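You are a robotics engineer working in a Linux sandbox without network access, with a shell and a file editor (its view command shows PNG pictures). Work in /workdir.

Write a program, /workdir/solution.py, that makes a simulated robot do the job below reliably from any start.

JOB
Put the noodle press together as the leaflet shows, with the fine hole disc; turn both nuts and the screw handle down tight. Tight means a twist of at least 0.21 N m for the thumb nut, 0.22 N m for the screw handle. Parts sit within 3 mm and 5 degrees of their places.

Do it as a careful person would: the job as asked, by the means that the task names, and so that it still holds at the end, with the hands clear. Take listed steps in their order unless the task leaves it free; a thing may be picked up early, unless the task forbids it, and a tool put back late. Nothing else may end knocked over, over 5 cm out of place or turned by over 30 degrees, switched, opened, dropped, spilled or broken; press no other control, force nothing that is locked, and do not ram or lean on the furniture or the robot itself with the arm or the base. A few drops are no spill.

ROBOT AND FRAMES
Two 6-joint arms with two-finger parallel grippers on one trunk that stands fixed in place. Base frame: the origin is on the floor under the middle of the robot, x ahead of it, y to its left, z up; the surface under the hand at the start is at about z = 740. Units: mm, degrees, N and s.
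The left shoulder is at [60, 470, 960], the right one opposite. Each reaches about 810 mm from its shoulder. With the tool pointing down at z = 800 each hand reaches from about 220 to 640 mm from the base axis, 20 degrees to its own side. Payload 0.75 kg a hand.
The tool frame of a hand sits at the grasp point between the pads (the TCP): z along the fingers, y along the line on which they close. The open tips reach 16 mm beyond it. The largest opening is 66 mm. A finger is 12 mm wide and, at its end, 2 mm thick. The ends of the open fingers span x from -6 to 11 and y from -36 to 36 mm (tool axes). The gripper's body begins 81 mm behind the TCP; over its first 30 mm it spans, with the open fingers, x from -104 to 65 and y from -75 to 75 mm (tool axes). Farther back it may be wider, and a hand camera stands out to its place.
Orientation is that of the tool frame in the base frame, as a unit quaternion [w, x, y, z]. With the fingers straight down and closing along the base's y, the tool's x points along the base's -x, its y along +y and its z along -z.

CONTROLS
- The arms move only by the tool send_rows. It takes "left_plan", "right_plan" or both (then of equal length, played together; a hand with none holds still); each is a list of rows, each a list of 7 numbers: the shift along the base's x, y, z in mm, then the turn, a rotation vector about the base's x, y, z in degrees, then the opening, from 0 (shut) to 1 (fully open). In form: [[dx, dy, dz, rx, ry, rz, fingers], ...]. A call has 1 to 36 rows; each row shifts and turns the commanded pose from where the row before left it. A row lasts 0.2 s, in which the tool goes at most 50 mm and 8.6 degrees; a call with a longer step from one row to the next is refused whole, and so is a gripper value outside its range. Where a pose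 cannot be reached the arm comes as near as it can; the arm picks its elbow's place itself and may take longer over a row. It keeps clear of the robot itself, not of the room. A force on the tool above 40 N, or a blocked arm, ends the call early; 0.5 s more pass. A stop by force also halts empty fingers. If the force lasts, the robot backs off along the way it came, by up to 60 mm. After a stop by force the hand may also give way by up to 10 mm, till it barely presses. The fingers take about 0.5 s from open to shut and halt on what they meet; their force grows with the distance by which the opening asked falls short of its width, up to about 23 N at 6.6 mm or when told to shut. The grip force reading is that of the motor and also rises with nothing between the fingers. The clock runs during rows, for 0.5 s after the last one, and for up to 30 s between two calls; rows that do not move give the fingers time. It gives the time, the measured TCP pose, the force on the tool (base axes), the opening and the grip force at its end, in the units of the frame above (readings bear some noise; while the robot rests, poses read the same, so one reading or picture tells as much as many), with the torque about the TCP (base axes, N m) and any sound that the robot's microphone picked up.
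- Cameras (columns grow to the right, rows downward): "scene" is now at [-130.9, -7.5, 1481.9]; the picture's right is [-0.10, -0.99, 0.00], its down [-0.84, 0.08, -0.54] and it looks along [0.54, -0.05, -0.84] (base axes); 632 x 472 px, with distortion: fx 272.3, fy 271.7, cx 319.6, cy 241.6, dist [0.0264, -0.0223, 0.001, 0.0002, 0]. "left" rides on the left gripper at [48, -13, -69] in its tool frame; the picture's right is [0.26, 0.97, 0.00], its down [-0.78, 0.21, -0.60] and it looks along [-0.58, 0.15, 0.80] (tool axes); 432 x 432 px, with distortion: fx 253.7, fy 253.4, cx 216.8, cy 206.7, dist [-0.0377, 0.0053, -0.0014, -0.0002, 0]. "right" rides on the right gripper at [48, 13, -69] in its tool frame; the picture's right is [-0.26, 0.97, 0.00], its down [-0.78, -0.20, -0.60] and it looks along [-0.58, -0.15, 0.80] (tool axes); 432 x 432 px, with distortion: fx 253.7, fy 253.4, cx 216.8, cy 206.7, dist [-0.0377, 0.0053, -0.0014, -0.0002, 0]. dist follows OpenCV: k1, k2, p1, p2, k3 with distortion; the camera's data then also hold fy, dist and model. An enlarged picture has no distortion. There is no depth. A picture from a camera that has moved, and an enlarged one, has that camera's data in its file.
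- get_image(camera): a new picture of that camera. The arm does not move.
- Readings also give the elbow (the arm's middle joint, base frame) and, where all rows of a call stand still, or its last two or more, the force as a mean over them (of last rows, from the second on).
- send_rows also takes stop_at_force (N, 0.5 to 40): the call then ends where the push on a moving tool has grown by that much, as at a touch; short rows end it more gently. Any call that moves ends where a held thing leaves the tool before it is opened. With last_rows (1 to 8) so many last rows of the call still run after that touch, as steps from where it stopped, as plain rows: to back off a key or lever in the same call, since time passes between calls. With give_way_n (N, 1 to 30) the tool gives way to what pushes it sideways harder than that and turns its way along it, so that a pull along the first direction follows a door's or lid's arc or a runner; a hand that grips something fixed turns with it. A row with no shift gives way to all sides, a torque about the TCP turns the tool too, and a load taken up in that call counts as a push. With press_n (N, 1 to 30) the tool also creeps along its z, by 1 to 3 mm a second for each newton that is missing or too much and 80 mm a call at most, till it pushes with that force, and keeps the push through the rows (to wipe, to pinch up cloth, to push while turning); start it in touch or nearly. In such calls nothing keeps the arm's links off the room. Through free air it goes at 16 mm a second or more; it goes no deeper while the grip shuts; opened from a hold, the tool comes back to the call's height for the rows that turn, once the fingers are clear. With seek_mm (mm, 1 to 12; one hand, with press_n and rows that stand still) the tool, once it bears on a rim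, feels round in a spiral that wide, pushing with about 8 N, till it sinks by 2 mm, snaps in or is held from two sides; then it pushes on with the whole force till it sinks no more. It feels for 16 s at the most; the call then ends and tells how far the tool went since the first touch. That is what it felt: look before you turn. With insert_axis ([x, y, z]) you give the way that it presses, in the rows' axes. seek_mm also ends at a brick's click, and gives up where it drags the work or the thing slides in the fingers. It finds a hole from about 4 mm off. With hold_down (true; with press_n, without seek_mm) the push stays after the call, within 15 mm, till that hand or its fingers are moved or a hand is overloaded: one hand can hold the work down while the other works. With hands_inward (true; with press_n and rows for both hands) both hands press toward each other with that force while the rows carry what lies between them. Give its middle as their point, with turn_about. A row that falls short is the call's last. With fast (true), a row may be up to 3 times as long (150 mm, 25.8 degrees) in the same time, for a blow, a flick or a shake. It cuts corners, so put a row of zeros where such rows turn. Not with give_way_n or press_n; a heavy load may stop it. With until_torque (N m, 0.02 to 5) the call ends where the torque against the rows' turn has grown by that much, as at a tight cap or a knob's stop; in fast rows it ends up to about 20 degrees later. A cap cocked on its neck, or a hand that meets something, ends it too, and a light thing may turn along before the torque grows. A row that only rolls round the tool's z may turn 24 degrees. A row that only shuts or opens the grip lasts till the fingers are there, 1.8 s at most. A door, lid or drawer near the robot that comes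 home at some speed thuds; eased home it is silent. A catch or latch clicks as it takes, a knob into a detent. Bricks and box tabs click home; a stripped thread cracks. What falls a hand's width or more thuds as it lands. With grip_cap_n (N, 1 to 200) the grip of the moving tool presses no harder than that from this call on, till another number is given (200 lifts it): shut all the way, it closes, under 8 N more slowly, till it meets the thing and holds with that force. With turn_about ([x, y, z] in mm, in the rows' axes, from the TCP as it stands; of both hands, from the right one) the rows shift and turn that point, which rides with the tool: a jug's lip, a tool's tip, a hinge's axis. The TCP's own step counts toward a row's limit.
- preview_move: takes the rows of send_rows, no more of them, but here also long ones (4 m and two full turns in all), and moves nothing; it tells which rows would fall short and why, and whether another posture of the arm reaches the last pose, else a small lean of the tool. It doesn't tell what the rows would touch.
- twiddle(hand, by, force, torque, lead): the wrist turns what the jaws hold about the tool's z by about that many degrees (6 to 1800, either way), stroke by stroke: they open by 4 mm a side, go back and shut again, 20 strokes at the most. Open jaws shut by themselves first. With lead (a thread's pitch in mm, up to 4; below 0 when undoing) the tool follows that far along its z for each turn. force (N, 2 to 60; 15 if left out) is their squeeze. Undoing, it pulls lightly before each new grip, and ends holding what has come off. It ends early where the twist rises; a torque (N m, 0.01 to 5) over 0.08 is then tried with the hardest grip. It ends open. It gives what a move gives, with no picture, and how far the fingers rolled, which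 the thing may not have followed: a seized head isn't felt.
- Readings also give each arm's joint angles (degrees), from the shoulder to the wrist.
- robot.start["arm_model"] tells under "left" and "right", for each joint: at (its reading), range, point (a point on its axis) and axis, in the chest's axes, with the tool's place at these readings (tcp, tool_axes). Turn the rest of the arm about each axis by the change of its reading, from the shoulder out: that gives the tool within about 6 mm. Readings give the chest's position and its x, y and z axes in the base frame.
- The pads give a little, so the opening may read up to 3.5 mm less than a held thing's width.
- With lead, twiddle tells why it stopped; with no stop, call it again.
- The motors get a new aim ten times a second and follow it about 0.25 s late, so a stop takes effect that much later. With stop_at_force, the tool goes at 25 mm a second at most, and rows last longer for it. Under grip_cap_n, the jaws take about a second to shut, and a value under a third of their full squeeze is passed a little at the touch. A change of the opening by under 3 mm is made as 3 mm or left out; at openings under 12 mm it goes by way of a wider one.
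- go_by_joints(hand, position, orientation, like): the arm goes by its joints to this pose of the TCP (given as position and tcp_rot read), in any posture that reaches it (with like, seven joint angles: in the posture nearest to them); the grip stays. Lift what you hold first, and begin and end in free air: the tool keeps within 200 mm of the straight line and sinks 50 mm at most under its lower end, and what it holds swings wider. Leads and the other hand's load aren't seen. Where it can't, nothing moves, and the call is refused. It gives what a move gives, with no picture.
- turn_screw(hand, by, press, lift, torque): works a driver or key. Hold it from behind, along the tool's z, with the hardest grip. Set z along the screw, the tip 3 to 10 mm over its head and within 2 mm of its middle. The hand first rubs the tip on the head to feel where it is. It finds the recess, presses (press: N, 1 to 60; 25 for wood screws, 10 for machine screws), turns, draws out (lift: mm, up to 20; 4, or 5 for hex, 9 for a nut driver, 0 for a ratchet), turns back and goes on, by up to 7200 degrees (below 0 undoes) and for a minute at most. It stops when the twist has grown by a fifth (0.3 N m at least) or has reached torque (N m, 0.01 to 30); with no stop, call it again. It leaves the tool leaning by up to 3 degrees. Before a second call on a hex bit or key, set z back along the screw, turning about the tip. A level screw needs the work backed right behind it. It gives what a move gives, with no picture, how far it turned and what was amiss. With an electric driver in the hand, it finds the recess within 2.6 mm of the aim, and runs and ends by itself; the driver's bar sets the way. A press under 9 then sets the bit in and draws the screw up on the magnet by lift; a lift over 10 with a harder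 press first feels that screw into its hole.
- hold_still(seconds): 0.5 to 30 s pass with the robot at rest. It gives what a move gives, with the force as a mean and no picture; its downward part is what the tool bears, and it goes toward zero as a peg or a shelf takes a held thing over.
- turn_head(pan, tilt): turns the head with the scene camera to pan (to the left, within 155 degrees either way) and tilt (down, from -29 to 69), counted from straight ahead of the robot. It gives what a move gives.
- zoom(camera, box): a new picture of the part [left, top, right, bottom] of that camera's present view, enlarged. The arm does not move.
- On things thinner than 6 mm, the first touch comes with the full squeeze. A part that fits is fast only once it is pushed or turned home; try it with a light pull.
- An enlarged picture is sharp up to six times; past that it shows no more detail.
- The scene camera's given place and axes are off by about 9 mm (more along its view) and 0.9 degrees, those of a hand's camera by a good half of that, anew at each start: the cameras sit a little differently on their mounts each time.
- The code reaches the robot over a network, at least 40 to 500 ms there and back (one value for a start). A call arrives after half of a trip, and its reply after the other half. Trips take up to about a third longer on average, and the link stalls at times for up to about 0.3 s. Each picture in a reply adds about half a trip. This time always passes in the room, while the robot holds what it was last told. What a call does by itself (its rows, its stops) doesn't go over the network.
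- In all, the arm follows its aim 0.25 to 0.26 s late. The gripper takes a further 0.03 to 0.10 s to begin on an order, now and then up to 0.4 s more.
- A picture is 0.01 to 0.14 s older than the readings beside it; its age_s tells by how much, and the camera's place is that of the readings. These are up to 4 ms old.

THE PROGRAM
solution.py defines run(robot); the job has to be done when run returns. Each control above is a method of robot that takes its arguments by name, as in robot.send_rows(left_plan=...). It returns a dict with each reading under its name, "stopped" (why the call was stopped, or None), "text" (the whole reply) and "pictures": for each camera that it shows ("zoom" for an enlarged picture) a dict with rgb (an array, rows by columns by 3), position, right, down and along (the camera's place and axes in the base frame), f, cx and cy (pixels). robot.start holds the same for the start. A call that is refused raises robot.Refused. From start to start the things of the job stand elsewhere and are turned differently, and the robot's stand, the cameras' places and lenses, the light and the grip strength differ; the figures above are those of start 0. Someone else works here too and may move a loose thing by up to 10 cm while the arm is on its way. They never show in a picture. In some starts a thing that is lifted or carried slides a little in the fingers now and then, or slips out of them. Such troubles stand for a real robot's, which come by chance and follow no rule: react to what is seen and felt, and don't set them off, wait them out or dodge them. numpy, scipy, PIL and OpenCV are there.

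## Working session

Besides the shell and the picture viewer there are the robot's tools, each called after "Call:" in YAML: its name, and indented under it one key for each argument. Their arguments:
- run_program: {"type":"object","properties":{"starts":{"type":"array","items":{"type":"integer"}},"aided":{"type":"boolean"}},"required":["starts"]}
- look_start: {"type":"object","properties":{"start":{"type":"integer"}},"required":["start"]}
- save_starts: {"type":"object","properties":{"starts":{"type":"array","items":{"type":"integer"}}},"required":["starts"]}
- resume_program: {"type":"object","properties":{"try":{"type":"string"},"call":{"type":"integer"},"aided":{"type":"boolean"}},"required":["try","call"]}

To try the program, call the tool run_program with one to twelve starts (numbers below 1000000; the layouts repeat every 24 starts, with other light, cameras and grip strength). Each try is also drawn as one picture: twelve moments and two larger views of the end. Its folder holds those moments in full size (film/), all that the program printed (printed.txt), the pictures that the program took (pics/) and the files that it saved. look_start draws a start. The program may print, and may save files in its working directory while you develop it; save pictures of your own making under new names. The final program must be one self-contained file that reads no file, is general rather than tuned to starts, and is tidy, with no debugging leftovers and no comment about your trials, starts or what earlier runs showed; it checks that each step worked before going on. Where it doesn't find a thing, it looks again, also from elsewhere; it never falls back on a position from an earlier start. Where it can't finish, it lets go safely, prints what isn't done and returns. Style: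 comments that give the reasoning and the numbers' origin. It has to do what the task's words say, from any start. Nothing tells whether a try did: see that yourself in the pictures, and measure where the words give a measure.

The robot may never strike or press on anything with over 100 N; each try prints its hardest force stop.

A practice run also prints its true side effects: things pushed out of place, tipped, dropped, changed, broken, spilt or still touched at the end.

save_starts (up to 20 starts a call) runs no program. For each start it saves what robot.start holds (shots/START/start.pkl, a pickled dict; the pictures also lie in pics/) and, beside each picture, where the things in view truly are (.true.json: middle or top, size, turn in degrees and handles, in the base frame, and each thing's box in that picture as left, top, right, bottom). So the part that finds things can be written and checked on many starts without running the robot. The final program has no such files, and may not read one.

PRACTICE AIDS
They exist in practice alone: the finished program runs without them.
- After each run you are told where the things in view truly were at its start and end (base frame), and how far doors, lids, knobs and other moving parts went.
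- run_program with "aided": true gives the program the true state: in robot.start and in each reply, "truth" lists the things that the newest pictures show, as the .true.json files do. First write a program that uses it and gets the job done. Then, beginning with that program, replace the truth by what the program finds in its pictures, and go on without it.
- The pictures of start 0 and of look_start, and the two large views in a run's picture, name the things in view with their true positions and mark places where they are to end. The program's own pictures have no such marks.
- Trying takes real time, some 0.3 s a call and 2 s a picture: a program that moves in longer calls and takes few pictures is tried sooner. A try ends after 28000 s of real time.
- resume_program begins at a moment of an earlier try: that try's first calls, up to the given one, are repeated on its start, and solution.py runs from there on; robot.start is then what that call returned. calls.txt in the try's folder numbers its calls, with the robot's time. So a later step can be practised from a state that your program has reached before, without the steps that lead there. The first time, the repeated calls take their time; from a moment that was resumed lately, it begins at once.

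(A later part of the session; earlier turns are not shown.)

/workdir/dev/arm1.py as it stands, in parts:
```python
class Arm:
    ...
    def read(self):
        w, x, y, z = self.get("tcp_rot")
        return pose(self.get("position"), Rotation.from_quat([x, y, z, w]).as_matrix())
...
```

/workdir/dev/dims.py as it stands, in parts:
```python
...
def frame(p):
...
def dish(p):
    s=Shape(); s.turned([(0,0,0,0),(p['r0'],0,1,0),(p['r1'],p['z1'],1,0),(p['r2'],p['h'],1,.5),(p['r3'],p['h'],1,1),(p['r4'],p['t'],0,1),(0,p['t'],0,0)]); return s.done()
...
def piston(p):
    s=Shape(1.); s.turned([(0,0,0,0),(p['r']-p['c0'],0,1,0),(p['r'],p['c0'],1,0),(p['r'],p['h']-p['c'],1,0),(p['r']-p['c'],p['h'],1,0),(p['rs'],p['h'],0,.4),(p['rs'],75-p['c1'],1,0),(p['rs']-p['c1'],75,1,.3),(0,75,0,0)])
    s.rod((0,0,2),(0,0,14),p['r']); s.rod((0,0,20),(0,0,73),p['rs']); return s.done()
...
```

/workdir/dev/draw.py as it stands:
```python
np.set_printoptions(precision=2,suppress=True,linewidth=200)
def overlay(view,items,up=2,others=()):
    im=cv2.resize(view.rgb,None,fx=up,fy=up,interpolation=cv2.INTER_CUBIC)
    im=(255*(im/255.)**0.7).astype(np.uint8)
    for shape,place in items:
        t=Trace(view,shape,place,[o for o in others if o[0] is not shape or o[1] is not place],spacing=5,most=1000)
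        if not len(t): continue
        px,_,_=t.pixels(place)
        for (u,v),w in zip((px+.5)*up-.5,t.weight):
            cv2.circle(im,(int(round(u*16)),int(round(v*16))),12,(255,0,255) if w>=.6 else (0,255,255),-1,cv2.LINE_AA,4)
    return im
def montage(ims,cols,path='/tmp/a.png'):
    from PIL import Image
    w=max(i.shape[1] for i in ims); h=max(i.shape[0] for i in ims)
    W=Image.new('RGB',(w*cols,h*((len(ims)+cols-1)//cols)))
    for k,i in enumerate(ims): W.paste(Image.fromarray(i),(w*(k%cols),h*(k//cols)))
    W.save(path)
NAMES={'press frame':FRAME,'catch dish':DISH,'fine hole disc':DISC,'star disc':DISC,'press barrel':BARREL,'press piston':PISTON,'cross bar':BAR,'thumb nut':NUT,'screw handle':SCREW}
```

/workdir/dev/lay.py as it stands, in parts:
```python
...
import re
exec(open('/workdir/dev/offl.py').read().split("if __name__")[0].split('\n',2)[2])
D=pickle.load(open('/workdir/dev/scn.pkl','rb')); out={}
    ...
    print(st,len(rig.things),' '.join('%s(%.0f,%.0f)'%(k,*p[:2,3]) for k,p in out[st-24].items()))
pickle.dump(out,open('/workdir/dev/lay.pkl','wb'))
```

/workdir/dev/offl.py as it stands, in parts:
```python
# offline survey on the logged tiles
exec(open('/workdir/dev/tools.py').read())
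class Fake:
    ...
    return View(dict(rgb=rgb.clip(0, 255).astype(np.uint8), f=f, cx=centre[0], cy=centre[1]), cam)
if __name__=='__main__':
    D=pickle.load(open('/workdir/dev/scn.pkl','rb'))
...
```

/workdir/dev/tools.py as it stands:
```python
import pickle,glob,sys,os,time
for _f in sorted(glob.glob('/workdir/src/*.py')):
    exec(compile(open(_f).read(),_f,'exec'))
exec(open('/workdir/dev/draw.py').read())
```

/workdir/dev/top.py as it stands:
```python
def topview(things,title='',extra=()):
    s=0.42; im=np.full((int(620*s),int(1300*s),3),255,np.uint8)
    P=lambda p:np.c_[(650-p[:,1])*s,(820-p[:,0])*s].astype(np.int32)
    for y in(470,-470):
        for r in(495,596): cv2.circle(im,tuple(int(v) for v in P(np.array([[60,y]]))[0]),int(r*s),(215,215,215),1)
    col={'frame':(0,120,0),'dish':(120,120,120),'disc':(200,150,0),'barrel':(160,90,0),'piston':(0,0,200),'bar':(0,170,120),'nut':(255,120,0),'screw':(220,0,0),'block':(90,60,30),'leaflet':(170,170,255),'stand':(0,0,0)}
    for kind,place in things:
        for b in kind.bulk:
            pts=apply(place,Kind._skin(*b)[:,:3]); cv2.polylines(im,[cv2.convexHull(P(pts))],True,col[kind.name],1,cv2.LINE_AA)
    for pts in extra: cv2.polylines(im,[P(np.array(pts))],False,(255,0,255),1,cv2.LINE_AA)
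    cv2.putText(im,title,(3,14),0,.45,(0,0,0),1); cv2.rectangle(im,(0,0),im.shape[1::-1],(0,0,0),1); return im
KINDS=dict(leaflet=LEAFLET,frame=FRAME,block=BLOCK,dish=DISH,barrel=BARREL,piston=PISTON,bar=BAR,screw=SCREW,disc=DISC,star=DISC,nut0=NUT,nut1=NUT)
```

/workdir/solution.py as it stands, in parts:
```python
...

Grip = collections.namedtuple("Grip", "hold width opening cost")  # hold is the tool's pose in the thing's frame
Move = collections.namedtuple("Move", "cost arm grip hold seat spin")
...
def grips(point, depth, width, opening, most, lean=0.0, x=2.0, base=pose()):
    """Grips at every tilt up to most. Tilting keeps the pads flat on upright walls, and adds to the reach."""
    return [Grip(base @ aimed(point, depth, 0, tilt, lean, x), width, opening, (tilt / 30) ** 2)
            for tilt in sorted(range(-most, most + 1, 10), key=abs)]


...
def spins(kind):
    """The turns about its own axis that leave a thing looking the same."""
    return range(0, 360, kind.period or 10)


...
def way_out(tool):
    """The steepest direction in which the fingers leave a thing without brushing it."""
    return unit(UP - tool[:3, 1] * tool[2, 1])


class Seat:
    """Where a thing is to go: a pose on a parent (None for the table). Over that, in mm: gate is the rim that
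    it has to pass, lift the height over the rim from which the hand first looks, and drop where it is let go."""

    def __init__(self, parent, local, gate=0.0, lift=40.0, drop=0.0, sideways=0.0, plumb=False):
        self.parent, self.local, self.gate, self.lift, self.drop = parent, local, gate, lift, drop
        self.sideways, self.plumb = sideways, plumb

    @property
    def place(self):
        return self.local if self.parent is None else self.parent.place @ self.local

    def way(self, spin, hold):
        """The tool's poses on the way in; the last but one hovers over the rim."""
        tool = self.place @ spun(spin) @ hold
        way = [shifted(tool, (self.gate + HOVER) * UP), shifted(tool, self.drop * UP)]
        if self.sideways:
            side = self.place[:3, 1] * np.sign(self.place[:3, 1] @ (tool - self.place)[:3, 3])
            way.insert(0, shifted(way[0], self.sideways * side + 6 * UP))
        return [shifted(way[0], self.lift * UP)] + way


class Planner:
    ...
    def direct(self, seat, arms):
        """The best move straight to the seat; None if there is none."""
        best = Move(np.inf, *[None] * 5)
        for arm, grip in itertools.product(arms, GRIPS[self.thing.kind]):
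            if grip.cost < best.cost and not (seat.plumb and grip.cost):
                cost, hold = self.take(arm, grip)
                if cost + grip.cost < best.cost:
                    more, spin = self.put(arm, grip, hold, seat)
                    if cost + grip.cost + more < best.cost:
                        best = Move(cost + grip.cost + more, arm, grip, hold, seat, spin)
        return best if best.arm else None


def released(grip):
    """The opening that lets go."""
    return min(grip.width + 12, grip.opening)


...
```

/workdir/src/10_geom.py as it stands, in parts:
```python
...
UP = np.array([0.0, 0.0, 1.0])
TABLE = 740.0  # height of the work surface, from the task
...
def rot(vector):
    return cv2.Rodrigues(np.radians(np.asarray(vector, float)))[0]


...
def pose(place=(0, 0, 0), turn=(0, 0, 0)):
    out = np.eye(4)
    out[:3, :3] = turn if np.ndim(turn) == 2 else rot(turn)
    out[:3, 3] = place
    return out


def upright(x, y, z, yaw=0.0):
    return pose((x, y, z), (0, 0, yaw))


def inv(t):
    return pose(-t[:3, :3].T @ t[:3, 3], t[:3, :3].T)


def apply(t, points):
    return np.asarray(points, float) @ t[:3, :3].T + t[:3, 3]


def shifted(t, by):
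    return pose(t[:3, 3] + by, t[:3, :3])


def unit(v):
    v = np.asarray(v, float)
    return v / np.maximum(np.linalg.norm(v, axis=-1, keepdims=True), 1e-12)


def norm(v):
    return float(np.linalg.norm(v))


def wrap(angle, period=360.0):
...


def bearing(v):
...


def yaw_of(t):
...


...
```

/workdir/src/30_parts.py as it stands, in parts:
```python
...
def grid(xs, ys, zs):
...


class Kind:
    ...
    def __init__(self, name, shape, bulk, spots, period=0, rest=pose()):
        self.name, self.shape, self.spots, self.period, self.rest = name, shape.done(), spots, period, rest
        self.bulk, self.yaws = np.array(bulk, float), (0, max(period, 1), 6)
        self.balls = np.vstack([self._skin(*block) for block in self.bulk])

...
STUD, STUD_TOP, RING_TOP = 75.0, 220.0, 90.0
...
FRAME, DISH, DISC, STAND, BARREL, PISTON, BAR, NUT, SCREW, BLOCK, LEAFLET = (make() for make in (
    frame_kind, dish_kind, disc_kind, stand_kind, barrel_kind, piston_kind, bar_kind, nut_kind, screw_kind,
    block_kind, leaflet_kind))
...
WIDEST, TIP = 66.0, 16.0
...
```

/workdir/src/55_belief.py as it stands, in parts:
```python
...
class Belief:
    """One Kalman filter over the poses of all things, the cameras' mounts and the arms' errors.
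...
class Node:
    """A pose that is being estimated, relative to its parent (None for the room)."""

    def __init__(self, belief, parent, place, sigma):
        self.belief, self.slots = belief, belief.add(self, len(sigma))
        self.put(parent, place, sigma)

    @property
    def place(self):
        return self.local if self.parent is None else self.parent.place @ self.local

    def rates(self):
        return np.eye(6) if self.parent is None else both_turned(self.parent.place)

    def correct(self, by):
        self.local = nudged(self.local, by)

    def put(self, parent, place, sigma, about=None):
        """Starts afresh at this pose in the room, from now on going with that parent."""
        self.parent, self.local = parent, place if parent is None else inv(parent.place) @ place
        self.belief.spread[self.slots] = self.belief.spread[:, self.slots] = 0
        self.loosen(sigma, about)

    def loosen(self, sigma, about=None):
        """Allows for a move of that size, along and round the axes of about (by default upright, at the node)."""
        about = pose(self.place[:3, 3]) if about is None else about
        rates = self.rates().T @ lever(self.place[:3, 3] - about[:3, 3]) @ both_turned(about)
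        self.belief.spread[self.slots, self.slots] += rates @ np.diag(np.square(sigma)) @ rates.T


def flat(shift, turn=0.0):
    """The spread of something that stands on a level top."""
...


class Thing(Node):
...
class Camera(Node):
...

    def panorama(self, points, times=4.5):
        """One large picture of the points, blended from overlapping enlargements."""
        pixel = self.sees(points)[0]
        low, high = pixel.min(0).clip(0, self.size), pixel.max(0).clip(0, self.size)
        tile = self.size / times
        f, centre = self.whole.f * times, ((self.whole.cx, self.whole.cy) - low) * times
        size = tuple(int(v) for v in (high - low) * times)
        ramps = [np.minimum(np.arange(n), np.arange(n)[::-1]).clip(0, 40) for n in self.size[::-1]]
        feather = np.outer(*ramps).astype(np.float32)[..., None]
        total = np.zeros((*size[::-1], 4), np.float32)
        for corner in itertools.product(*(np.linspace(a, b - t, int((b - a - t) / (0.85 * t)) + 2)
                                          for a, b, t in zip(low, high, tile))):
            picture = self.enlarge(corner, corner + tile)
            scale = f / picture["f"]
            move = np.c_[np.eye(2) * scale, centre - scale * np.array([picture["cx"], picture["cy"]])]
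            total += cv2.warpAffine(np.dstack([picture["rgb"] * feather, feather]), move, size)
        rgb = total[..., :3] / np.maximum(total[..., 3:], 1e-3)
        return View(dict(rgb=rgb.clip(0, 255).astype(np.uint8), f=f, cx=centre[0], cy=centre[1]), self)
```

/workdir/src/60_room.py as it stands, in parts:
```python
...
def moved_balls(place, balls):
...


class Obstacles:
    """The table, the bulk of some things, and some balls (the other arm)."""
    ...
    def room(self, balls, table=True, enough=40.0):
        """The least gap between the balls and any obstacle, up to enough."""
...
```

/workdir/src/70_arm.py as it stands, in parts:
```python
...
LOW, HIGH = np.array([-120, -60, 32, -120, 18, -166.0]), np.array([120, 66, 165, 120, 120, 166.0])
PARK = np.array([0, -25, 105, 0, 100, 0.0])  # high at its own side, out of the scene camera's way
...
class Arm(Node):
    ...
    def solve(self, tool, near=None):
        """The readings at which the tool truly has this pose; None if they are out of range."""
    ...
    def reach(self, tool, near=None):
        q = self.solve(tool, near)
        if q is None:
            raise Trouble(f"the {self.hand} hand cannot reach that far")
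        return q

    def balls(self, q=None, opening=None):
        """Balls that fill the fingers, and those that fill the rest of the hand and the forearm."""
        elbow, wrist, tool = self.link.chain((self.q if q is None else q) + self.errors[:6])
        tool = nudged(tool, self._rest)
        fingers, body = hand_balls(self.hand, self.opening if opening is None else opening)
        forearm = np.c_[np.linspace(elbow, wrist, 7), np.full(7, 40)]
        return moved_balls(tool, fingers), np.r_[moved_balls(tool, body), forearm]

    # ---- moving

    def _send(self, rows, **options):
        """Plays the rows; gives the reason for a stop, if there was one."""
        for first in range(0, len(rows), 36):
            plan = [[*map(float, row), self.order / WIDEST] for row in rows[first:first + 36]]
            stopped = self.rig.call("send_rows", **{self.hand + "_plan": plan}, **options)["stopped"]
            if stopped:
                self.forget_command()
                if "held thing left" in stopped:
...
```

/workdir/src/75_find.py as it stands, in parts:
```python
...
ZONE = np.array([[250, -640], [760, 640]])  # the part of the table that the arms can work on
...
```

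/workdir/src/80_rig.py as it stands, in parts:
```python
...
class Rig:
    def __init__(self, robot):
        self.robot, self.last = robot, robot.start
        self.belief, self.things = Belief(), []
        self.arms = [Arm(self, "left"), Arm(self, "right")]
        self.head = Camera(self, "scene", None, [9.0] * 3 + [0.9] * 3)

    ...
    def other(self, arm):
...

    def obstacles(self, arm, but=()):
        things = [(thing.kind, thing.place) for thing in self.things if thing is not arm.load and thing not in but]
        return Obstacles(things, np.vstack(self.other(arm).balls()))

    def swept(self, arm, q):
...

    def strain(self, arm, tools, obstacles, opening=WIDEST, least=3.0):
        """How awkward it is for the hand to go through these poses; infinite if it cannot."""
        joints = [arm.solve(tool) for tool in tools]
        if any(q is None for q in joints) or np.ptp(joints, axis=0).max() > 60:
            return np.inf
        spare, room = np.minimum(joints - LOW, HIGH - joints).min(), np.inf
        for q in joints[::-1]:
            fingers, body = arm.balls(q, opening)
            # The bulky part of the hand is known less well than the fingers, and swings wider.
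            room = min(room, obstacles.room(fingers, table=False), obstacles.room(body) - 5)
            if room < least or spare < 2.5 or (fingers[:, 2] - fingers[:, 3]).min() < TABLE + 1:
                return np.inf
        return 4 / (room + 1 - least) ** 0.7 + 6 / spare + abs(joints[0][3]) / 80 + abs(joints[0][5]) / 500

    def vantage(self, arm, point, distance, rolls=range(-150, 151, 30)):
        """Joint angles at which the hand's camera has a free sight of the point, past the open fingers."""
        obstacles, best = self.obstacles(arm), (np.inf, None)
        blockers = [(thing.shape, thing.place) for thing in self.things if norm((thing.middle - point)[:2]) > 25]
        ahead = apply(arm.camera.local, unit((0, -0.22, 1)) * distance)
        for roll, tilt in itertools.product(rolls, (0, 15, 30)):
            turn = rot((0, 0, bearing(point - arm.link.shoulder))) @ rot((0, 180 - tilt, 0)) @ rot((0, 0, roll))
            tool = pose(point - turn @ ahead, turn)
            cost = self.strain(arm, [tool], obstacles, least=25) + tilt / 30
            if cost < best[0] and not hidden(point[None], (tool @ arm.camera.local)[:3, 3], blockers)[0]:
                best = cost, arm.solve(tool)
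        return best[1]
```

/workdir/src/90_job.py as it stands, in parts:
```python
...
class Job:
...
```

```bash
cd /workdir && cat > src/85_plan.py <<'EOF'
# ---------------------------------------------------------------- where to take a thing, and how to get it to its place

# hold is the tool's pose in the thing's frame; a plumb grip is one by which the wrist can screw the thing home.
Grip = collections.namedtuple("Grip", "hold width opening cost plumb")
Move = collections.namedtuple("Move", "cost arm grip seat")
HOVER = 6.0  # the height over a rim from which a thing is lowered


def aimed(point, depth, tilt=0.0, lean=0.0, x=2.0):
    """The tool pose that has a point so deep between the fingers, tilted about the line on which they close
    and leaning across it. The pads' middle is 2 mm to the tool's +x."""
    turn = rot((lean, 0, 0)) @ rot((0, 180 - tilt, 0))
    return pose(point - turn @ (x, 0, TIP - depth), turn)


def grips(point, depth, width, opening, most, lean=0.0, base=pose(), cost=0.0, plumb=False):
    """Grips at every tilt up to most. Tilting keeps the pads flat on upright walls, and adds to the reach."""
    return [Grip(base @ aimed(point, depth, tilt, lean), width, opening, cost + (tilt / 30) ** 2, plumb)
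            for tilt in range(-most, most + 1, 10)]


def across_screw(z):
    """Frames on the screw's axis in which a grip comes down on either flat side of the handle."""
    return [pose((0, 0, z), (side, 0, 0)) @ upright(0, 0, 0, yaw) for side in (90, -90) for yaw in (90, -90)]


GRIPS = {
    # The dish is too wide, so it is pinched by its wall. It hangs level when the fingers lean out with the
    # wall's inner side, by 21 degrees.
    DISH: grips((0, 46, 11.5), 6.5, 3.5, 12, 40, -21) + grips((0, -46, 11.5), 6.5, 3.5, 12, 40, 21),
    DISC: grips((0, 0, 2), 4, 51, WIDEST, 50),
    BARREL: grips((0, 0, 44), 9, 50, WIDEST, 50),
    PISTON: grips((0, 0, 65), 9, 17.8, 40, 50),
    BAR: [grip for x in (0, -25, 25, -50, 50) for grip in grips((x, 0, 8.5), 4.5, 30, 44, 40, cost=abs(x) / 12)],
    NUT: [Grip(aimed((0, 0, 10), 4.5, x=0), 29.7, 46, 0, True), *grips((0, 0, 10), 4.5, 29.7, 46, 50)],
    # The screw can swing between fingers that hold its handle by the ends; by its shank it is only carried.
    SCREW: [grip for base in across_screw(90) for grip in grips((0, 0, 0), 6.5, 62, WIDEST, 30, base=base, plumb=True)]
           + [grip for base in across_screw(42) for grip in grips((0, 0, 0), 7, 12, 30, 50, base=base @ upright(0, 0, 0, 90))],
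}


def spins(kind):
    """The turns about its own axis that leave a thing looking the same."""
    return range(0, 360, kind.period or 10)


def spun(angle):
    return upright(0, 0, 0, angle)


def way_out(tool):
    """The steepest direction in which the fingers leave a thing without brushing it."""
    return unit(UP - tool[:3, 1] * tool[2, 1])


def released(grip):
    """The opening that lets go."""
    return min(grip.width + 12, grip.opening)


class Seat(collections.namedtuple("Seat", "parent local gate lift drop sideways plumb", defaults=(0, 35, 0, 0, False))):
    """Where a thing is to go: a pose on a parent (None for the table). Over that, in mm: gate is the rim that
    it has to pass, lift the height over the rim from which the hand first looks, and drop where it is let go.
    sideways is how far it has to come in from the side."""

    @property
    def place(self):
        return self.local if self.parent is None else self.parent.place @ self.local

    def turned(self, kind, angle):
        middle = apply(self.local, (0, 0, kind.shape.middle[2]))
        return self._replace(local=turned_about(self.local, middle, angle * UP))

    def way(self, hold):
        """The tool's poses on the way in; the last but one hovers over the rim."""
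        place = self.place
        tool = place @ hold
        way = [shifted(tool, (self.gate + HOVER) * UP), shifted(tool, self.drop * UP)]
        if self.sideways:
            # The inner finger passes the ring only if it leans 9 degrees more, which tips the dish on its near edge.
            out = unit((tool - place)[:3, 3] * (1, 1, 0))
            way = [turned_about(each, place[:3, 3] + 41 * out, 9 * np.cross(UP, out)) for each in way]
            side = self.parent.place[:3, 1]
            way.insert(0, shifted(way[0], self.sideways * side * np.sign(side @ out) + 6 * UP))
        return [shifted(way[0], self.lift * UP)] + way


class Planner:
    """Chooses hand, grip and turn for taking one thing somewhere."""

    def __init__(self, rig, thing):
        self.rig, self.thing, self.kind = rig, thing, thing.kind
        self.obstacles = {arm: rig.obstacles(arm, [thing]) for arm in rig.arms}
        self.on_table = Obstacles([(other.kind, other.place) for other in rig.things if other is not thing])
        self._takes = {}

    def take(self, arm, grip, place):
        """The least strain with which this grip takes the thing from a place, and the grip so turned."""
        key = arm, id(grip), place.tobytes()
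        if key not in self._takes:
            options = [(np.inf, None)]
            for hold in (spun(spin) @ grip.hold for spin in spins(self.kind)):
                tool = place @ hold
                if tool[2, 2] < -0.5:
                    way = [shifted(tool, by * way_out(tool)) for by in (60, 25, 0)]
                    options.append((self.rig.strain(arm, way, self.obstacles[arm], grip.opening), grip._replace(hold=hold)))
            self._takes[key] = min(options, key=lambda option: option[0])
        return self._takes[key]

    def put(self, arm, grip, seat):
        """The least strain with which the thing, so held, goes to the seat, and the seat so turned."""
        options = [(np.inf, None)]
        for angle in spins(self.kind) if seat.parent else range(0, 360, 20):
            turned = seat.turned(self.kind, angle)
            way = turned.way(grip.hold)
            way[-1] = shifted(way[-1], 3 * UP)  # at the very end the fingers may all but touch
            cost = self.rig.strain(arm, way, self.obstacles[arm], released(grip), least=1)
            if np.isfinite(cost):
                # Up to the seat itself, the thing needs room of its own.
                load = [moved_balls(tool @ inv(grip.hold), self.kind.balls) for tool in way[:-2 if seat.parent else None]]
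                if self.on_table.room(np.vstack(load), table=False) > (4 if seat.parent else 18):
                    options.append((cost, turned))
        return min(options, key=lambda option: option[0])

    def direct(self, seat, arms, place=None):
        """The best move straight to the seat; None if there is none."""
        best, place = None, self.thing.place if place is None else place
        for grip in sorted(GRIPS[self.kind], key=lambda grip: grip.cost):
            for arm in arms:
                limit = best.cost if best else np.inf
                if grip.cost < limit and grip.plumb >= seat.plumb:
                    cost, held = self.take(arm, grip, place)
                    if cost + grip.cost < limit:
                        # The screw changes its pose in the fingers on the way; that its seat is in reach is known.
                        more, turned = (0, seat) if seat.plumb and self.kind is SCREW else self.put(arm, held, seat)
                        if cost + grip.cost + more < limit:
                            best = Move(cost + grip.cost + more, arm, held, turned)
        return best

    def relay(self, seat, arms, near, keep_out=()):
        """The best move to a free spot on the table, no nearer than near and off the poses of the frame in
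        keep_out, from which one of the arms can take the thing on to its seat."""
        def beyond(point, arms):
            return min(max(norm((point - arm.link.shoulder)[:2]) - 480, 0) for arm in arms)

        def promise(spot):
            crowded = 70 - self.on_table.room(np.array([[*spot, radius]]), table=False, enough=70)
            return 1.5 * beyond(spot, arms) + beyond(spot, takers) + 2 * crowded + 0.1 * norm(spot - self.thing.middle)

        radius = np.ptp(self.thing.outline[:, :2], axis=0).min() / 2 if self.kind is not BAR else 40
        nowhere = Seat(None, self.thing.place)
        takers = [arm for arm in self.rig.arms
                  if any(np.isfinite(self.take(arm, grip, self.thing.place)[0]) for grip in GRIPS[self.kind])]
        lane = Obstacles([(FRAME, place) for place in keep_out])
        spots = grid(np.arange(near + radius, 600, 35), np.arange(-560, 561, 35), [TABLE + 20])
        moves = []
        for spot in sorted((spot for spot in spots if takers and lane.room(np.array([[*spot, radius]]), False) > 20),
                           key=promise)[:30]:
            lying = self.kind.lying(0, 0)
            lying = shifted(lying, (spot - apply(lying, self.kind.shape.middle)) * (1, 1, 0))
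            move = self.direct(Seat(None, lying), takers)
            if move:
                place = move.seat.place
                outline = moved_balls(place, self.kind.balls)
                onward = outline[:, 0].min() > near - 5 and lane.room(outline, False) > 20 and self.direct(seat, arms, place)
                if onward:
                    moves.append(move._replace(cost=move.cost + onward.cost))
            if len(moves) == 3:
                break
        return min(moves, key=lambda move: move.cost, default=None)


# ---------------------------------------------------------------- bringing the frame within reach

# path holds the frame's poses; in_way the loose parts that lie on it.
Haul = collections.namedtuple("Haul", "cost arm post path in_way hold")
BAR_SEAT, NUT_SEAT, BOSS_TOP = 190.0, 204.0, 212.0
PINCH = 96.0  # where a post is pinched: just over the bridge, as low as the fingers get


def workable(arm, frame, margin=0.0):
    """Whether this arm's wrist gets upright over both studs and over the screw, even margin mm farther out."""
    for point in ((-STUD, 0, STUD_TOP + 45), (STUD, 0, STUD_TOP + 45), (0, 0, BOSS_TOP + 115)):
        point = apply(frame, point)
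        out = unit((point - arm.link.shoulder) * (1, 1, 0))
        if arm.solve(pose(point + margin * out, rot((0, 0, bearing(out))) @ rot((0, 180, 0)))) is None:
            return False
    return True


def towed(frame, post, step):
    """The frame's pose after one post is pulled by a small step. It trails like a cart, held back by the friction
    under its base, which on average acts 62 mm from the middle."""
    across = np.cross(UP, frame[:3, 0]) * post
    turn = np.degrees(across @ step / (62 ** 2 + post ** 2))
    return shifted(turned_about(frame, apply(frame, (post, 0, 0)), turn * UP), step)


def hauls(rig, frame, movable, near):
    """All straight pulls on a post that make the frame workable and keep it off what must stay; the best first."""
    base = np.c_[grid(np.linspace(-85, 85, 9), np.linspace(-55, 55, 6), [20]), np.full(54, 10)]
    base[:, 2] = 8
    fixed = Obstacles([(thing.kind, thing.place) for thing in rig.things if thing.root is not frame and thing not in movable])
    loose = {thing: Obstacles([(thing.kind, thing.place)]) for thing in movable}
    at_start = fixed.room(moved_balls(frame.place, base), table=False)
    found = []
    for arm, post, way in itertools.product(rig.arms, (-STUD, STUD), range(0, 360, 10)):
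        step, path, in_way = 10 * rot((0, 0, way))[:, 0], [frame.place], set()
        relays = sum(norm((thing.middle - arm.link.shoulder)[:2]) > 620 for thing in movable)
        while len(path) < 32 and not workable(arm, path[-1], 15):
            path.append(towed(path[-1], post, step))
            balls = moved_balls(path[-1], base)
            if fixed.room(balls, table=False) < min(at_start - 1 + len(path), 14) or balls[:, 0].min() < near:
                break
            in_way |= {thing for thing in movable if loose[thing].room(balls, table=False) < 14}
        else:
            # A frame that is pushed by its rear post would jack-knife.
            trailing = max(0, -np.sign(post) * frame.place[:3, 0] @ step / 10 + 0.3)
            if len(path) < 32:
                found.append(Haul(len(path) / 8 + len(in_way) + 0.7 * relays + 4 * trailing, arm, post, path, in_way, None))
    return sorted(found, key=lambda haul: haul.cost)


def pinches(rig, haul, frame):
    """The same haul with its best hold on the post, as the tool's pose at the start; None if there is none."""
    arm, best = haul.arm, None
    poses = [haul.path[k] for k in (0, len(haul.path) // 2, -1)]
    posts = [apply(place, (haul.post, 0, PINCH)) for place in poses]
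    pull = unit(posts[-1] - posts[0])
    scenes = [Obstacles([(thing.kind, place @ inv(frame.place) @ thing.place if thing.root is frame else thing.place)
                         for thing in rig.things if thing not in haul.in_way]) for place in poses]
    for yaw, tilt in itertools.product(range(0, 360, 15), (-55, -45, 35, 45, 55)):
        tool = upright(*posts[0], yaw) @ aimed((0, 0, 0), 11, tilt)
        # Pulled along the line on which the fingers close, the post cannot creep out between them.
        cost = haul.cost + 3 * (1 - (tool[:3, 1] @ pull) ** 2)
        if best is None or cost < best.cost:
            for post, scene in zip(posts, scenes):
                there = shifted(tool, post - posts[0])
                cost += rig.strain(arm, [shifted(there, by * way_off(tool)) for by in (40, 20, 0)], scene, 36) / 3
                if np.isinf(cost):
                    break
            if cost < (best.cost if best else np.inf):
                best = haul._replace(cost=cost, hold=tool)
    return best


def way_off(tool):
    """The direction in which tilted fingers leave an upright post."""
    return unit(unit(-tool[:3, 2] * (1, 1, 0)) + 0.4 * UP)


def best_haul(rig, frame, movable, near):
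    best = None
    for haul in hauls(rig, frame, movable, near):
        if best and haul.cost + 1.5 > best.cost:
            break
        haul = pinches(rig, haul, frame)
        if haul and (best is None or haul.cost < best.cost):
            best = haul
    return best
EOF
python3 - <<'EOF'
s=open('/workdir/src/10_geom.py').read()
s=s.replace('''def unit(v):''','''def turned_about(t, point, turn):
    return pose(point, turn) @ shifted(t, -point)


def unit(v):''')
open('/workdir/src/10_geom.py','w').write(s)
s=open('/workdir/src/55_belief.py').read()
s=s.replace('''    @property
    def outline(self):''','''    @property
    def root(self):
        """The lowest thing of the stack that this one belongs to."""
        return self.parent.root if isinstance(self.parent, Thing) else self

    @property
    def outline(self):''')
open('/workdir/src/55_belief.py','w').write(s)
EOF
cat > dev/plantest.py <<'EOF'
# offline: run the planning logic on layouts, teleporting things
exec(open('/workdir/dev/tools.py').read()); exec(open('/workdir/dev/top.py').read())
exec(open('/workdir/dev/offl.py').read().split("def pano")[0].split('\n',2)[2])
LAY=pickle.load(open('/workdir/dev/lay.pkl','rb')); FK=Fake(24)
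def setup(l):
    job=Job(FK); rig=job.rig
    for a in rig.arms: a.q=a.goal=PARK; a.correct(0)
    N=dict(leaflet=job.leaflet,frame=job.frame,block=job.block,dish=job.dish,barrel=job.barrel,piston=job.piston,bar=job.bar,screw=job.screw,disc=job.discs[0],star=job.discs[1],nut0=job.nuts[0],nut1=job.nuts[1])
    for k,t in N.items(): t.put(None,l[k],flat(1)); rig.things.append(t)
    for d in job.discs:
        s=Thing(rig.belief,STAND); s.put(None,STAND.lying(*d.place[:2,3]),flat(1)); rig.things.append(s)
    return job
if __name__=='__main__':
  for n in map(int,sys.argv[1:]):
    job=setup(LAY[n]); rig=job.rig; F=job.frame; t0=time.time(); out=[]
    near=min(t.outline[:,0].min() for t in rig.things)
    def deliver(thing,seat,arms):
        for k in range(3):
            P=Planner(rig,thing); m=P.direct(seat,arms) or (thing.kind is not DISC and P.relay(seat,arms,near))
            if not m: out.append(thing.name+' NONE'); return False
            out.append('%s%s %s %.1f(t%.1f)'%(thing.name,'' if m.seat.parent else '>%d,%d'%tuple(m.seat.place[:2,3]),m.arm.hand[0],m.cost,m.grip.cost))
            thing.put(m.seat.parent,m.seat.place,flat(1))
            if m.seat.parent: return True
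    for thing,seat in((job.dish,Seat(F,pose((0,0,12)),0,50,sideways=92)),(job.discs[0],Seat(F,pose((0,0,74)),16,60,drop=18)),(job.barrel,Seat(F,pose((0,0,77)),13,50)),(job.piston,Seat(job.barrel,pose(),60,25))):
        if not deliver(thing,seat,rig.arms): thing.put(seat.parent,seat.place,flat(1))
    seats={job.bar:Seat(F,pose((0,0,190)),30,20),job.nuts[0]:Seat(F,pose((-75,0,204)),16,20,plumb=True),job.nuts[1]:Seat(F,pose((75,0,204)),16,20,plumb=True),job.screw:Seat(F,pose((0,0,155)),57,10,plumb=True)}
    arms=[a for a in rig.arms if workable(a,F.place)]
    if not arms:
        h=best_haul(rig,F,list(seats),near)
        if not h: print(n,out,'NO HAUL',len(hauls(rig,F,list(seats),near))); continue
        out.append('HAUL %s %d turn %.0f cost %.1f way %s'%(h.arm.hand,len(h.path)*10-10,wrap(yaw_of(h.path[-1])-yaw_of(h.path[0])),h.cost,[t.name for t in h.in_way])); arms=[h.arm]
        p0=F.place
        for t in h.in_way:
            F.local=h.path[-1]; seat=seats[t]._replace(parent=Node(rig.belief,None,h.path[-1],flat(1))); F.local=p0
            m=Planner(rig,t).relay(seat,arms,near,h.path)
            out.append('clear %s %s'%(t.name,m and '%d,%d'%tuple(m.seat.place[:2,3])))
            if m: t.put(None,m.seat.place,flat(1))
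        F.local=h.path[-1]
    for t,seat in seats.items(): deliver(t,seat,rig.arms if t is job.bar else arms)
    print(n,'%.0fs'%(time.time()-t0),'; '.join(out))
EOF
(python3 dev/plantest.py 0 1 2 3 4 5 > /tmp/p1 2>&1 & python3 dev/plantest.py 6 7 8 9 10 11 > /tmp/p2 2>&1; wait; cat /tmp/p1 /tmp/p2)
```

```text
0 4s dish l 4.0(t0.1); disc l 5.8(t1.0); barrel r 2.2(t0.1); piston r 3.8(t0.4); HAUL right 140 turn 2 cost 6.1 way ['nut']; clear nut 457,-280; bar r 1.2(t0.0); nut r 1.9(t0.0); nut r 2.0(t0.0); screw>424,-374 r 4.2(t0.4); screw r 0.8(t0.0)
1 4s dish l 3.2(t0.0); disc l 3.2(t0.0); barrel l 2.1(t0.1); piston l 3.9(t0.4); HAUL right 290 turn 90 cost 12.5 way ['nut', 'screw', 'bar']; clear nut 514,-455; clear screw 344,-444; clear bar 469,-350; bar r 1.3(t0.0); nut r 2.0(t0.0); nut r 1.8(t0.0); screw r 0.9(t0.0)
2 ['dish l 3.2(t0.0)', 'disc l 4.4(t0.1)', 'barrel l 5.4(t1.8)', 'piston l 6.1(t1.0)'] NO HAUL 0
3 3s dish l 3.3(t0.0); disc l 4.3(t0.1); barrel l 1.9(t0.1); piston r 6.4(t1.8); HAUL right 230 turn -5 cost 8.8 way ['bar', 'screw']; clear bar 489,-350; clear screw 446,-441; bar r 1.2(t0.0); nut r 2.0(t0.0); nut r 2.0(t0.0); screw r 0.8(t0.0)
4 4s dish l 3.3(t0.0); disc l 5.8(t1.0); barrel r 5.5(t0.4); piston l 4.9(t1.0); HAUL right 180 turn -14 cost 7.0 way ['nut']; clear nut 492,-385; bar r 1.2(t0.0); nut r 1.5(t0.0); nut r 2.1(t0.0); screw r 0.9(t0.1)
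5 6s dish l 3.1(t0.0); disc l 3.4(t0.0); barrel l 1.8(t0.0); piston l 2.6(t0.0); HAUL left 50 turn -11 cost 5.9 way []; bar NONE; nut l 1.7(t0.0); nut>301,70 r 4.0(t0.1); nut l 1.6(t0.0); screw>393,72 r 2.8(t0.0); screw l 1.0(t0.0)
6 22s dish NONE; disc r 6.4(t1.0); barrel r 4.9(t1.8); piston r 2.6(t0.0); HAUL right 80 turn 31 cost 4.2 way []; bar r 1.2(t0.0); nut r 1.6(t0.0); nut>494,-420 r 4.5(t0.4); nut r 1.9(t0.0); screw r 1.1(t0.1)
7 23s dish NONE; disc l 5.7(t1.0); barrel r 2.8(t0.1); piston r 2.7(t0.0); HAUL right 120 turn 51 cost 7.1 way []; bar r 1.3(t0.0); nut>523,-455 r 3.4(t0.1); nut r 1.5(t0.0); nut r 2.2(t0.0); screw r 0.8(t0.0)
8 4s dish l 3.3(t0.0); disc l 4.6(t0.1); barrel l 3.3(t0.1); piston r 7.8(t2.8); HAUL right 210 turn -7 cost 7.3 way ['nut']; clear nut 289,-70; bar r 1.2(t0.0); nut r 1.8(t0.0); nut r 2.1(t0.0); screw r 0.8(t0.0)
9 6s dish l 3.4(t0.0); disc l 7.2(t1.8); barrel l 5.1(t0.4); piston l 4.0(t0.4); HAUL left 200 turn -26 cost 10.7 way []; bar NONE; nut>312,0 r 3.1(t0.0); nut l 1.8(t0.0); nut>312,35 r 3.1(t0.1); nut l 1.4(t0.0); screw l 3.0(t1.0)
10 4s dish l 3.5(t0.0); disc l 7.6(t1.8); barrel l 5.1(t1.8); piston r 7.4(t2.8); HAUL right 180 turn 18 cost 7.8 way ['screw', 'nut']; clear screw 397,-535; clear nut 458,-280; bar r 1.5(t0.1); nut r 3.4(t0.0); nut r 2.0(t0.0); screw r 0.8(t0.0)
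11 17s dish l 3.2(t0.0); disc l 3.8(t0.0); barrel l 1.5(t0.0); piston NONE; bar NONE; nut>289,70 r 3.8(t0.4); nut l 1.3(t0.0); nut l 2.3(t0.0); screw>413,430 l 3.0(t0.4); screw l 0.6(t0.0)
```

```bash
cd /workdir && cat > /tmp/d.py <<'EOF'
import sys; sys.argv=['x']
exec(open('/workdir/dev/plantest.py').read())
def why(rig,arm,way,ob,op):
    o=[]
    for t in way:
        q=arm.solve(t)
        if q is None: o.append('X'); continue
        f,b=arm.balls(q,op); o.append('%.0f/%.0f/%.0f'%(ob.room(f,table=False),ob.room(b),np.minimum(q-LOW,HIGH-q).min()))
    return o
for n in(6,7):
    job=setup(LAY[n]); rig=job.rig; F=job.frame; P=Planner(rig,job.dish); seat=Seat(F,pose((0,0,12)),0,50,sideways=92)
    for arm in rig.arms:
        for g in GRIPS[DISH][::2]:
            c,h=P.take(arm,g,job.dish.place); c2,s=P.put(arm,g,seat)
            print(n,arm.hand[0],'%.1f take %.1f put %.1f'%(g.cost,c,c2),end=' | ')
        print()
job=setup(LAY[11]); rig=job.rig; P=Planner(rig,job.piston)
print([ (a.hand,min(P.take(a,g,job.piston.place)[0] for g in GRIPS[PISTON])) for a in rig.arms], min(t.outline[:,0].min() for t in rig.things))
for s in((320,0),(300,-70),(400,-90),(300,150)):
    l=PISTON.lying(*s); m=P.direct(Seat(None,l),rig.arms[1:]); print(s,m and m.cost,[min(P.take(a,g,l)[0] for g in GRIPS[PISTON]) for a in rig.arms])
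EOF
python3 /tmp/d.py
```

```text
6 l 1.8 take 1.8 put inf | 6 l 0.4 take 1.1 put inf | 6 l 0.0 take 0.9 put inf | 6 l 0.4 take 1.1 put inf | 6 l 1.8 take inf put inf | 6 l 1.0 take 1.5 put inf | 6 l 0.1 take 1.1 put inf | 6 l 0.1 take 1.1 put inf | 6 l 1.0 take inf put inf | 
6 r 1.8 take inf put 2.9 | 6 r 0.4 take inf put 2.7 | 6 r 0.0 take inf put 2.5 | 6 r 0.4 take inf put inf | 6 r 1.8 take inf put inf | 6 r 1.0 take inf put 2.5 | 6 r 0.1 take inf put 2.3 | 6 r 0.1 take inf put 2.5 | 6 r 1.0 take inf put 3.3 | 
7 l 1.8 take 1.5 put inf | 7 l 0.4 take 0.9 put inf | 7 l 0.0 take 0.9 put inf | 7 l 0.4 take 1.1 put inf | 7 l 1.8 take inf put inf | 7 l 1.0 take 1.0 put inf | 7 l 0.1 take 0.9 put inf | 7 l 0.1 take 1.0 put inf | 7 l 1.0 take inf put inf | 
7 r 1.8 take inf put 2.9 | 7 r 0.4 take inf put 2.7 | 7 r 0.0 take inf put 2.5 | 7 r 0.4 take inf put inf | 7 r 1.8 take inf put inf | 7 r 1.0 take inf put 2.5 | 7 r 0.1 take inf put 2.3 | 7 r 0.1 take inf put 2.5 | 7 r 1.0 take inf put 3.3 | 
[('left', inf), ('right', np.float64(0.5178066866553909))] 274.50025320925664
(320, 0) 1.2526798718831142 [np.float64(0.6040881182536835), np.float64(0.5830949338565874)]
(300, -70) 1.1280086439241004 [np.float64(0.6609355168597123), np.float64(0.5352803529265227)]
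(400, -90) None [np.float64(0.8098448617356359), np.float64(0.5580238268114732)]
(300, 150) 2.959567082920641 [np.float64(0.609206772608025), np.float64(0.9034818550188162)]
```

```bash
cd /workdir && python3 - <<'EOF'
s=open('/workdir/src/85_plan.py').read()
a=s.index("class Planner:"); b=s.index("# ---------------------------------------------------------------- bringing the frame")
new='''class Planner:
    """Chooses hand, grip and turn for taking one thing somewhere. others are the kinds and poses of the rest."""

    def __init__(self, rig, thing, others=None):
        self.rig, self.thing, self.kind = rig, thing, thing.kind
        self.others = rig.layout(but=[thing]) if others is None else others
        self.obstacles = Obstacles(self.others)
        self.grips = sorted(GRIPS[self.kind], key=lambda grip: grip.cost)
        self._takes = {}

    def take(self, arm, grip, place):
        """The least strain with which this grip takes the thing from a place, and the grip so turned."""
        key = arm, id(grip), place.tobytes()
        if key not in self._takes:
            options = [(np.inf, None)]
            for hold in (spun(spin) @ grip.hold for spin in spins(self.kind)):
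                tool = place @ hold
                if tool[2, 2] < -0.5:
                    way = [shifted(tool, by * way_out(tool)) for by in (60, 25, 0)]
                    options.append((arm.strain(way, self.obstacles, grip.opening), grip._replace(hold=hold)))
            self._takes[key] = min(options, key=lambda option: option[0])
        return self._takes[key]

    def put(self, arm, grip, seat):
        """The least strain with which the thing, so held, goes to the seat, and the seat so turned."""
        if seat.plumb and not grip.plumb:
            return np.inf, None
        if seat.plumb and self.kind is SCREW:
            return 0.0, seat  # it changes its pose in the fingers on the way, and the frame stands within reach
        options = [(np.inf, None)]
        for angle in spins(self.kind) if seat.parent else range(0, 360, 20):
            turned = seat.turned(self.kind, angle)
            way = turned.way(grip.hold)
            way[-1] = shifted(way[-1], 3 * UP)  # at the very end the fingers may all but touch
            cost = arm.strain(way, self.obstacles, released(grip), least=1)
            if np.isfinite(cost):
                # Up to the seat itself, the thing needs room of its own.
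                load = [moved_balls(tool @ inv(grip.hold), self.kind.balls) for tool in way[:-2 if seat.parent else None]]
                if self.obstacles.room(np.vstack(load), table=False) > (4 if seat.parent else 18):
                    options.append((cost, turned))
        return min(options, key=lambda option: option[0])

    def direct(self, seat, arms, place=None):
        """The best move straight to the seat; None if there is none."""
        best, place = None, self.thing.place if place is None else place
        for grip, arm in itertools.product(self.grips, arms):
            limit = best.cost if best else np.inf
            if grip.cost < limit and grip.plumb >= seat.plumb:
                cost, held = self.take(arm, grip, place)
                if cost + grip.cost < limit:
                    more, turned = self.put(arm, held, seat)
                    if cost + grip.cost + more < limit:
                        best = Move(cost + grip.cost + more, self.thing, arm, held, turned)
        return best

    def aside(self, toward, onward):
        """The best move to a free spot on the table, near one of these arms. onward tells what it would cost
        to go on from a pose there, or None if that pose will not do."""
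        def beyond(point, arms):
            return min(max(norm((point - arm.link.shoulder)[:2]) - 470, 0) for arm in arms)

        def promise(spot):
            room = self.obstacles.room(np.array([[*spot, radius]]), table=False, enough=60)
            return np.inf if room < 15 else (1.5 * beyond(spot, toward) + beyond(spot, takers) - 2 * room
                                             + 0.1 * norm(spot - self.thing.middle))

        takers = [arm for arm in self.rig.arms
                  if any(np.isfinite(self.take(arm, grip, self.thing.place)[0]) for grip in self.grips)]
        if not takers:
            return None
        lying = self.kind.lying(0, 0)
        lying = shifted(lying, -apply(lying, self.kind.shape.middle) * (1, 1, 0))
        radius = np.ptp(apply(lying, self.kind.balls[:, :3])[:, :2], axis=0).min() / 2
        spots = grid(np.arange(self.rig.near + radius, 600, 35), np.arange(-560, 561, 35), [TABLE + 10])
        moves = []
        for spot in sorted(spots, key=promise)[:90]:
            seat = Seat(None, shifted(lying, spot * (1, 1, 0)))
            # A first guess at the turn spares most of the search for a move.
            move = any(onward(seat.turned(self.kind, angle).place) is not None
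                       for angle in range(0, max(self.kind.period, 1), 60)) and self.direct(seat, takers)
            if move and apply(move.seat.place, self.kind.balls[:, :3])[:, 0].min() > self.rig.near - 5:
                more = onward(move.seat.place)
                moves += [] if more is None else [move._replace(cost=move.cost + more)]
            if len(moves) == 3:
                break
        return min(moves, key=lambda move: move.cost, default=None)

    def route(self, seat, arms):
        """The move to the seat, or else one to a spot from which another hand or grip gets the thing there."""
        def onward(place):
            move = self.direct(seat, putters, place)
            return move and move.cost

        move = self.direct(seat, arms)
        # A disc is too thin to be taken from the bare table without need.
        if move or self.kind is DISC:
            return move
        putters = [arm for arm in arms if any(np.isfinite(self.put(arm, grip, seat)[0]) for grip in self.grips)]
        return self.aside(putters, onward) if putters else None


def make_room(rig, thing, seat, arms, movable):
    """A move that takes away one of the movable parts, if that part keeps the thing from its seat."""
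    def distance(other):
        return min(norm((other.middle - point)[:2]) for point in (thing.middle, seat.place[:3, 3]))

    for other in sorted((other for other in movable if distance(other) < 220), key=distance):
        rest = rig.layout(but=[thing, other])
        if Planner(rig, thing, rest).route(seat, arms):
            def onward(place):
                middle = apply(place, other.shape.middle)
                return 0 if min(norm((middle - point)[:2]) for point in (thing.middle, seat.place[:3, 3])) > 220 else None

            move = Planner(rig, other).aside(rig.arms, onward)
            if move:
                return move
    return None


'''
s=s[:a]+new+s[b:]
s=s.replace('"Move", "cost arm grip seat"','"Move", "cost thing arm grip seat"')
s=s.replace("rig.strain(arm, [shifted(there","arm.strain([shifted(there")
s=s.replace("def hauls(rig, frame, movable, near)","def hauls(rig, frame, movable)").replace("min() < near:","min() < rig.near:").replace("best_haul(rig, frame, movable, near)","best_haul(rig, frame, movable)").replace("hauls(rig, frame, movable, near)","hauls(rig, frame, movable)")
s=s.replace("""    BAR: [grip for x in (0, -25, 25, -50, 50) for grip in grips((x, 0, 8.5), 4.5, 30, 44, 40, cost=abs(x) / 12)],
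""","""    # Far away, the bar can only be had by its round boss, with the fingers pointing outward.
    BAR: [grip for x in (0, -25, 25, -50, 50) for grip in grips((x, 0, 8.5), 4.5, 30, 44, 40, cost=abs(x) / 12)]
         + [grip for yaw in range(30, 151, 20) for grip in grips((0, 0, 20), 2, 28, 42, 40, base=spun(yaw), cost=6)],
""")
s=s.replace('''def spun(angle):
    return upright(0, 0, 0, angle)


''','')
open('/workdir/src/85_plan.py','w').write(s)

s=open('/workdir/src/10_geom.py').read()
s=s.replace('''def inv(t):''','''def spun(angle):
    return upright(0, 0, 0, angle)


def inv(t):''')
open('/workdir/src/10_geom.py','w').write(s)

s=open('/workdir/src/80_rig.py').read()
a=s.index("    def strain("); b=s.index("    def vantage(")
strain=s[a:b]; s=s[:a]+s[b:]
s=s.replace("self.strain(arm, [tool]","arm.strain([tool]")
s=s.replace('''    def obstacles(self, arm, but=()):
        things = [(thing.kind, thing.place) for thing in self.things if thing is not arm.load and thing not in but]
        return Obstacles(things, np.vstack(self.other(arm).balls()))
''','''    def layout(self, but=()):
        return [(thing.kind, thing.place) for thing in self.things if thing not in but]

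    def obstacles(self, arm):
        return Obstacles(self.layout(but=[arm.load]), np.vstack(self.other(arm).balls()))
''')
s=s.replace("        self.belief, self.things = Belief(), []\n","        self.belief, self.things = Belief(), []\n        self.near = ZONE[0, 0]  # how near to the robot the table is known to reach\n")
open('/workdir/src/80_rig.py','w').write(s)
s=open('/workdir/src/70_arm.py').read()
strain=strain.replace("def strain(self, arm, tools","def strain(self, tools").replace("arm.solve","self.solve").replace("arm.balls","self.balls")
s=s.replace("    # ---- moving\n",strain+"    # ---- moving\n")
open('/workdir/src/70_arm.py','w').write(s)

s=open('/workdir/dev/plantest.py').read()
a=s.index("if __name__")
s=s[:a]+'''def randlay(seed):
    r=np.random.default_rng(seed); l0=LAY[r.integers(12)]; l={k:l0[k] for k in('leaflet','block','disc','star')}
    c=l0['leaflet'][1,3]; cy=l0['star'][1,3]-190; near=l0['star'][0,3]-25
    def fit(k,kind,xs,ys,room):
        for _ in range(2000):
            p=kind.lying(r.uniform(*xs),cy+r.uniform(*ys),r.uniform(0,360)); b=moved_balls(p,kind.balls)
            m=apply(p,kind.shape.middle)
            if b[:,0].min()>near-15 and abs(m[1])<545 and min(norm(m[:2]-(60,y)) for y in(470,-470))<720 and Obstacles([(KINDS[n],q) for n,q in l.items()]).room(b,False)>room: l[k]=p; return
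        raise Exception(k)
    fit('frame',FRAME,(365,520),(-50,70),15); fit('dish',DISH,(420,620),(280,440),15); fit('bar',BAR,(390,630),(-420,-190),10); fit('screw',SCREW,(280,590),(-350,-40),10)
    fit('barrel',BARREL,(295,660),(-100,300),12); fit('piston',PISTON,(295,630),(-430,-50),12); fit('nut0',NUT,(305,650),(-350,50),10); fit('nut1',NUT,(305,650),(-350,50),10)
    return l
if __name__=='__main__':
  for n in map(int,sys.argv[1:]):
    job=setup(LAY[n] if n<12 else randlay(n)); rig=job.rig; F=job.frame; t0=time.time(); out=[]; bad=[]
    rig.near=min(t.outline[:,0].min() for t in rig.things); builder=[]
    steps=[(job.dish,Seat(F,pose((0,0,12)),0,50,sideways=92)),(job.discs[0],Seat(F,pose((0,0,74)),16,60,drop=18)),(job.barrel,Seat(F,pose((0,0,77)),13,50)),(job.piston,Seat(job.barrel,pose(),60,25)),
      (job.bar,Seat(F,pose((0,0,190)),30,20)),(job.nuts[0],Seat(F,pose((-75,0,204)),16,20,plumb=True)),(job.nuts[1],Seat(F,pose((75,0,204)),16,20,plumb=True)),(job.screw,Seat(F,pose((0,0,155)),57,10,plumb=True))]
    def do(m):
        out.append('%s%s %s%.0f'%(m.thing.name,'' if m.seat.parent else '>%d,%d'%tuple(m.seat.place[:2,3]),m.arm.hand[0],m.cost)); m.thing.put(m.seat.parent,m.seat.place,flat(1))
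    def movable(): return [t for t,s in steps if t.parent is None and t.kind is not DISC]
    def haul():
        h=best_haul(rig,F,movable())
        if not h: bad.append('NO HAUL %d'%len(hauls(rig,F,movable()))); return False
        out.append('HAUL %s %d turn %.0f c%.0f'%(h.arm.hand,len(h.path)*10-10,wrap(yaw_of(h.path[-1])-yaw_of(h.path[0])),h.cost))
        lane=Obstacles([(FRAME,p) for p in h.path])
        for t in h.in_way:
            m=Planner(rig,t).aside([h.arm],lambda p:0 if lane.room(moved_balls(p,t.kind.balls),False)>25 else None)
            if m: do(m)
            else: bad.append('NO CLEAR '+t.name)
        F.local=h.path[-1]; return True
    for thing,seat in steps:
        for k in range(6):
            able=[a for a in rig.arms if workable(a,F.place)]
            arms=able if seat.plumb else rig.arms
            m=None if thing is job.bar and not able else Planner(rig,thing).route(seat,arms) or make_room(rig,thing,seat,arms,[t for t in movable() if t is not thing])
            if m: do(m)
            elif able or not haul(): break
            if thing.parent: break
        if not thing.parent: bad.append(thing.name+' NONE'); thing.put(seat.parent,seat.place,flat(1))
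        if any('HAUL' in b for b in bad): break
    if bad or not os.environ.get('Q'): print(n,'%.0fs'%(time.time()-t0),bad,'; '.join(out),flush=True)
'''
open('/workdir/dev/plantest.py','w').write(s)
EOF
(python3 dev/plantest.py 0 1 2 3 4 5 > /tmp/p1 2>&1 & python3 dev/plantest.py 6 7 8 9 10 11 > /tmp/p2 2>&1; wait; cat /tmp/p1 /tmp/p2)
```

```text
0 4s [] dish l4; disc l6; barrel r2; piston r4; HAUL right 140 turn 2 c6; nut>457,-280 r1; bar r1; nut r2; nut r2; screw>422,-374 r4; screw r1
1 3s [] dish l3; disc l3; barrel l2; piston l4; HAUL right 290 turn 90 c12; bar>409,-420 r5; screw>543,-306 r2; nut>514,-525 r1; bar r2; nut r2; nut r2; screw r1
2 3s ['NO HAUL 0', 'bar NONE'] dish l3; disc l4; barrel l5; piston l6
3 3s [] dish l3; disc l4; barrel l2; piston r6; HAUL right 230 turn -5 c9; bar>499,-350 r1; screw>375,-441 r1; bar r1; nut r2; nut r2; screw r1
4 3s [] dish l3; disc l6; barrel r6; piston l5; HAUL right 180 turn -14 c7; nut>492,-385 r1; bar r1; nut r1; nut r2; screw r1
5 7s [] dish l3; disc l3; barrel l2; piston l3; HAUL left 50 turn -11 c6; bar>371,35 r10; bar l1; nut l2; nut>301,70 r4; nut l2; screw>383,72 r3; screw l1
6 9s [] dish>459,35 l5; dish r3; disc r6; barrel r5; piston r3; HAUL right 80 turn 31 c4; bar r1; nut r2; nut>494,-455 r4; nut r2; screw r1
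7 6s [] dish>523,0 l8; dish r6; disc l6; barrel r3; piston r3; HAUL right 120 turn 51 c7; bar r1; nut>488,-420 r3; nut r2; nut r2; screw r1
8 3s [] dish l3; disc l5; barrel l3; piston r8; HAUL right 210 turn -7 c7; nut>289,-70 r1; bar r1; nut r2; nut r2; screw r1
9 5s [] dish l3; disc l7; barrel l5; piston l4; HAUL left 200 turn -26 c11; bar>348,-35 r4; bar l2; nut>312,0 r3; nut l2; nut>312,35 r3; nut l2; screw l3
10 3s [] dish l3; disc l8; barrel l5; piston r7; HAUL right 180 turn 18 c8; screw>439,-468 r2; nut>458,-280 r1; bar r2; nut r3; nut r2; screw r2
11 6s [] dish l3; disc l4; barrel l2; piston>295,35 r4; piston l2; bar>324,105 r4; bar l1; nut>289,70 r4; nut l2; nut l3; screw>357,150 r3; screw l1
```

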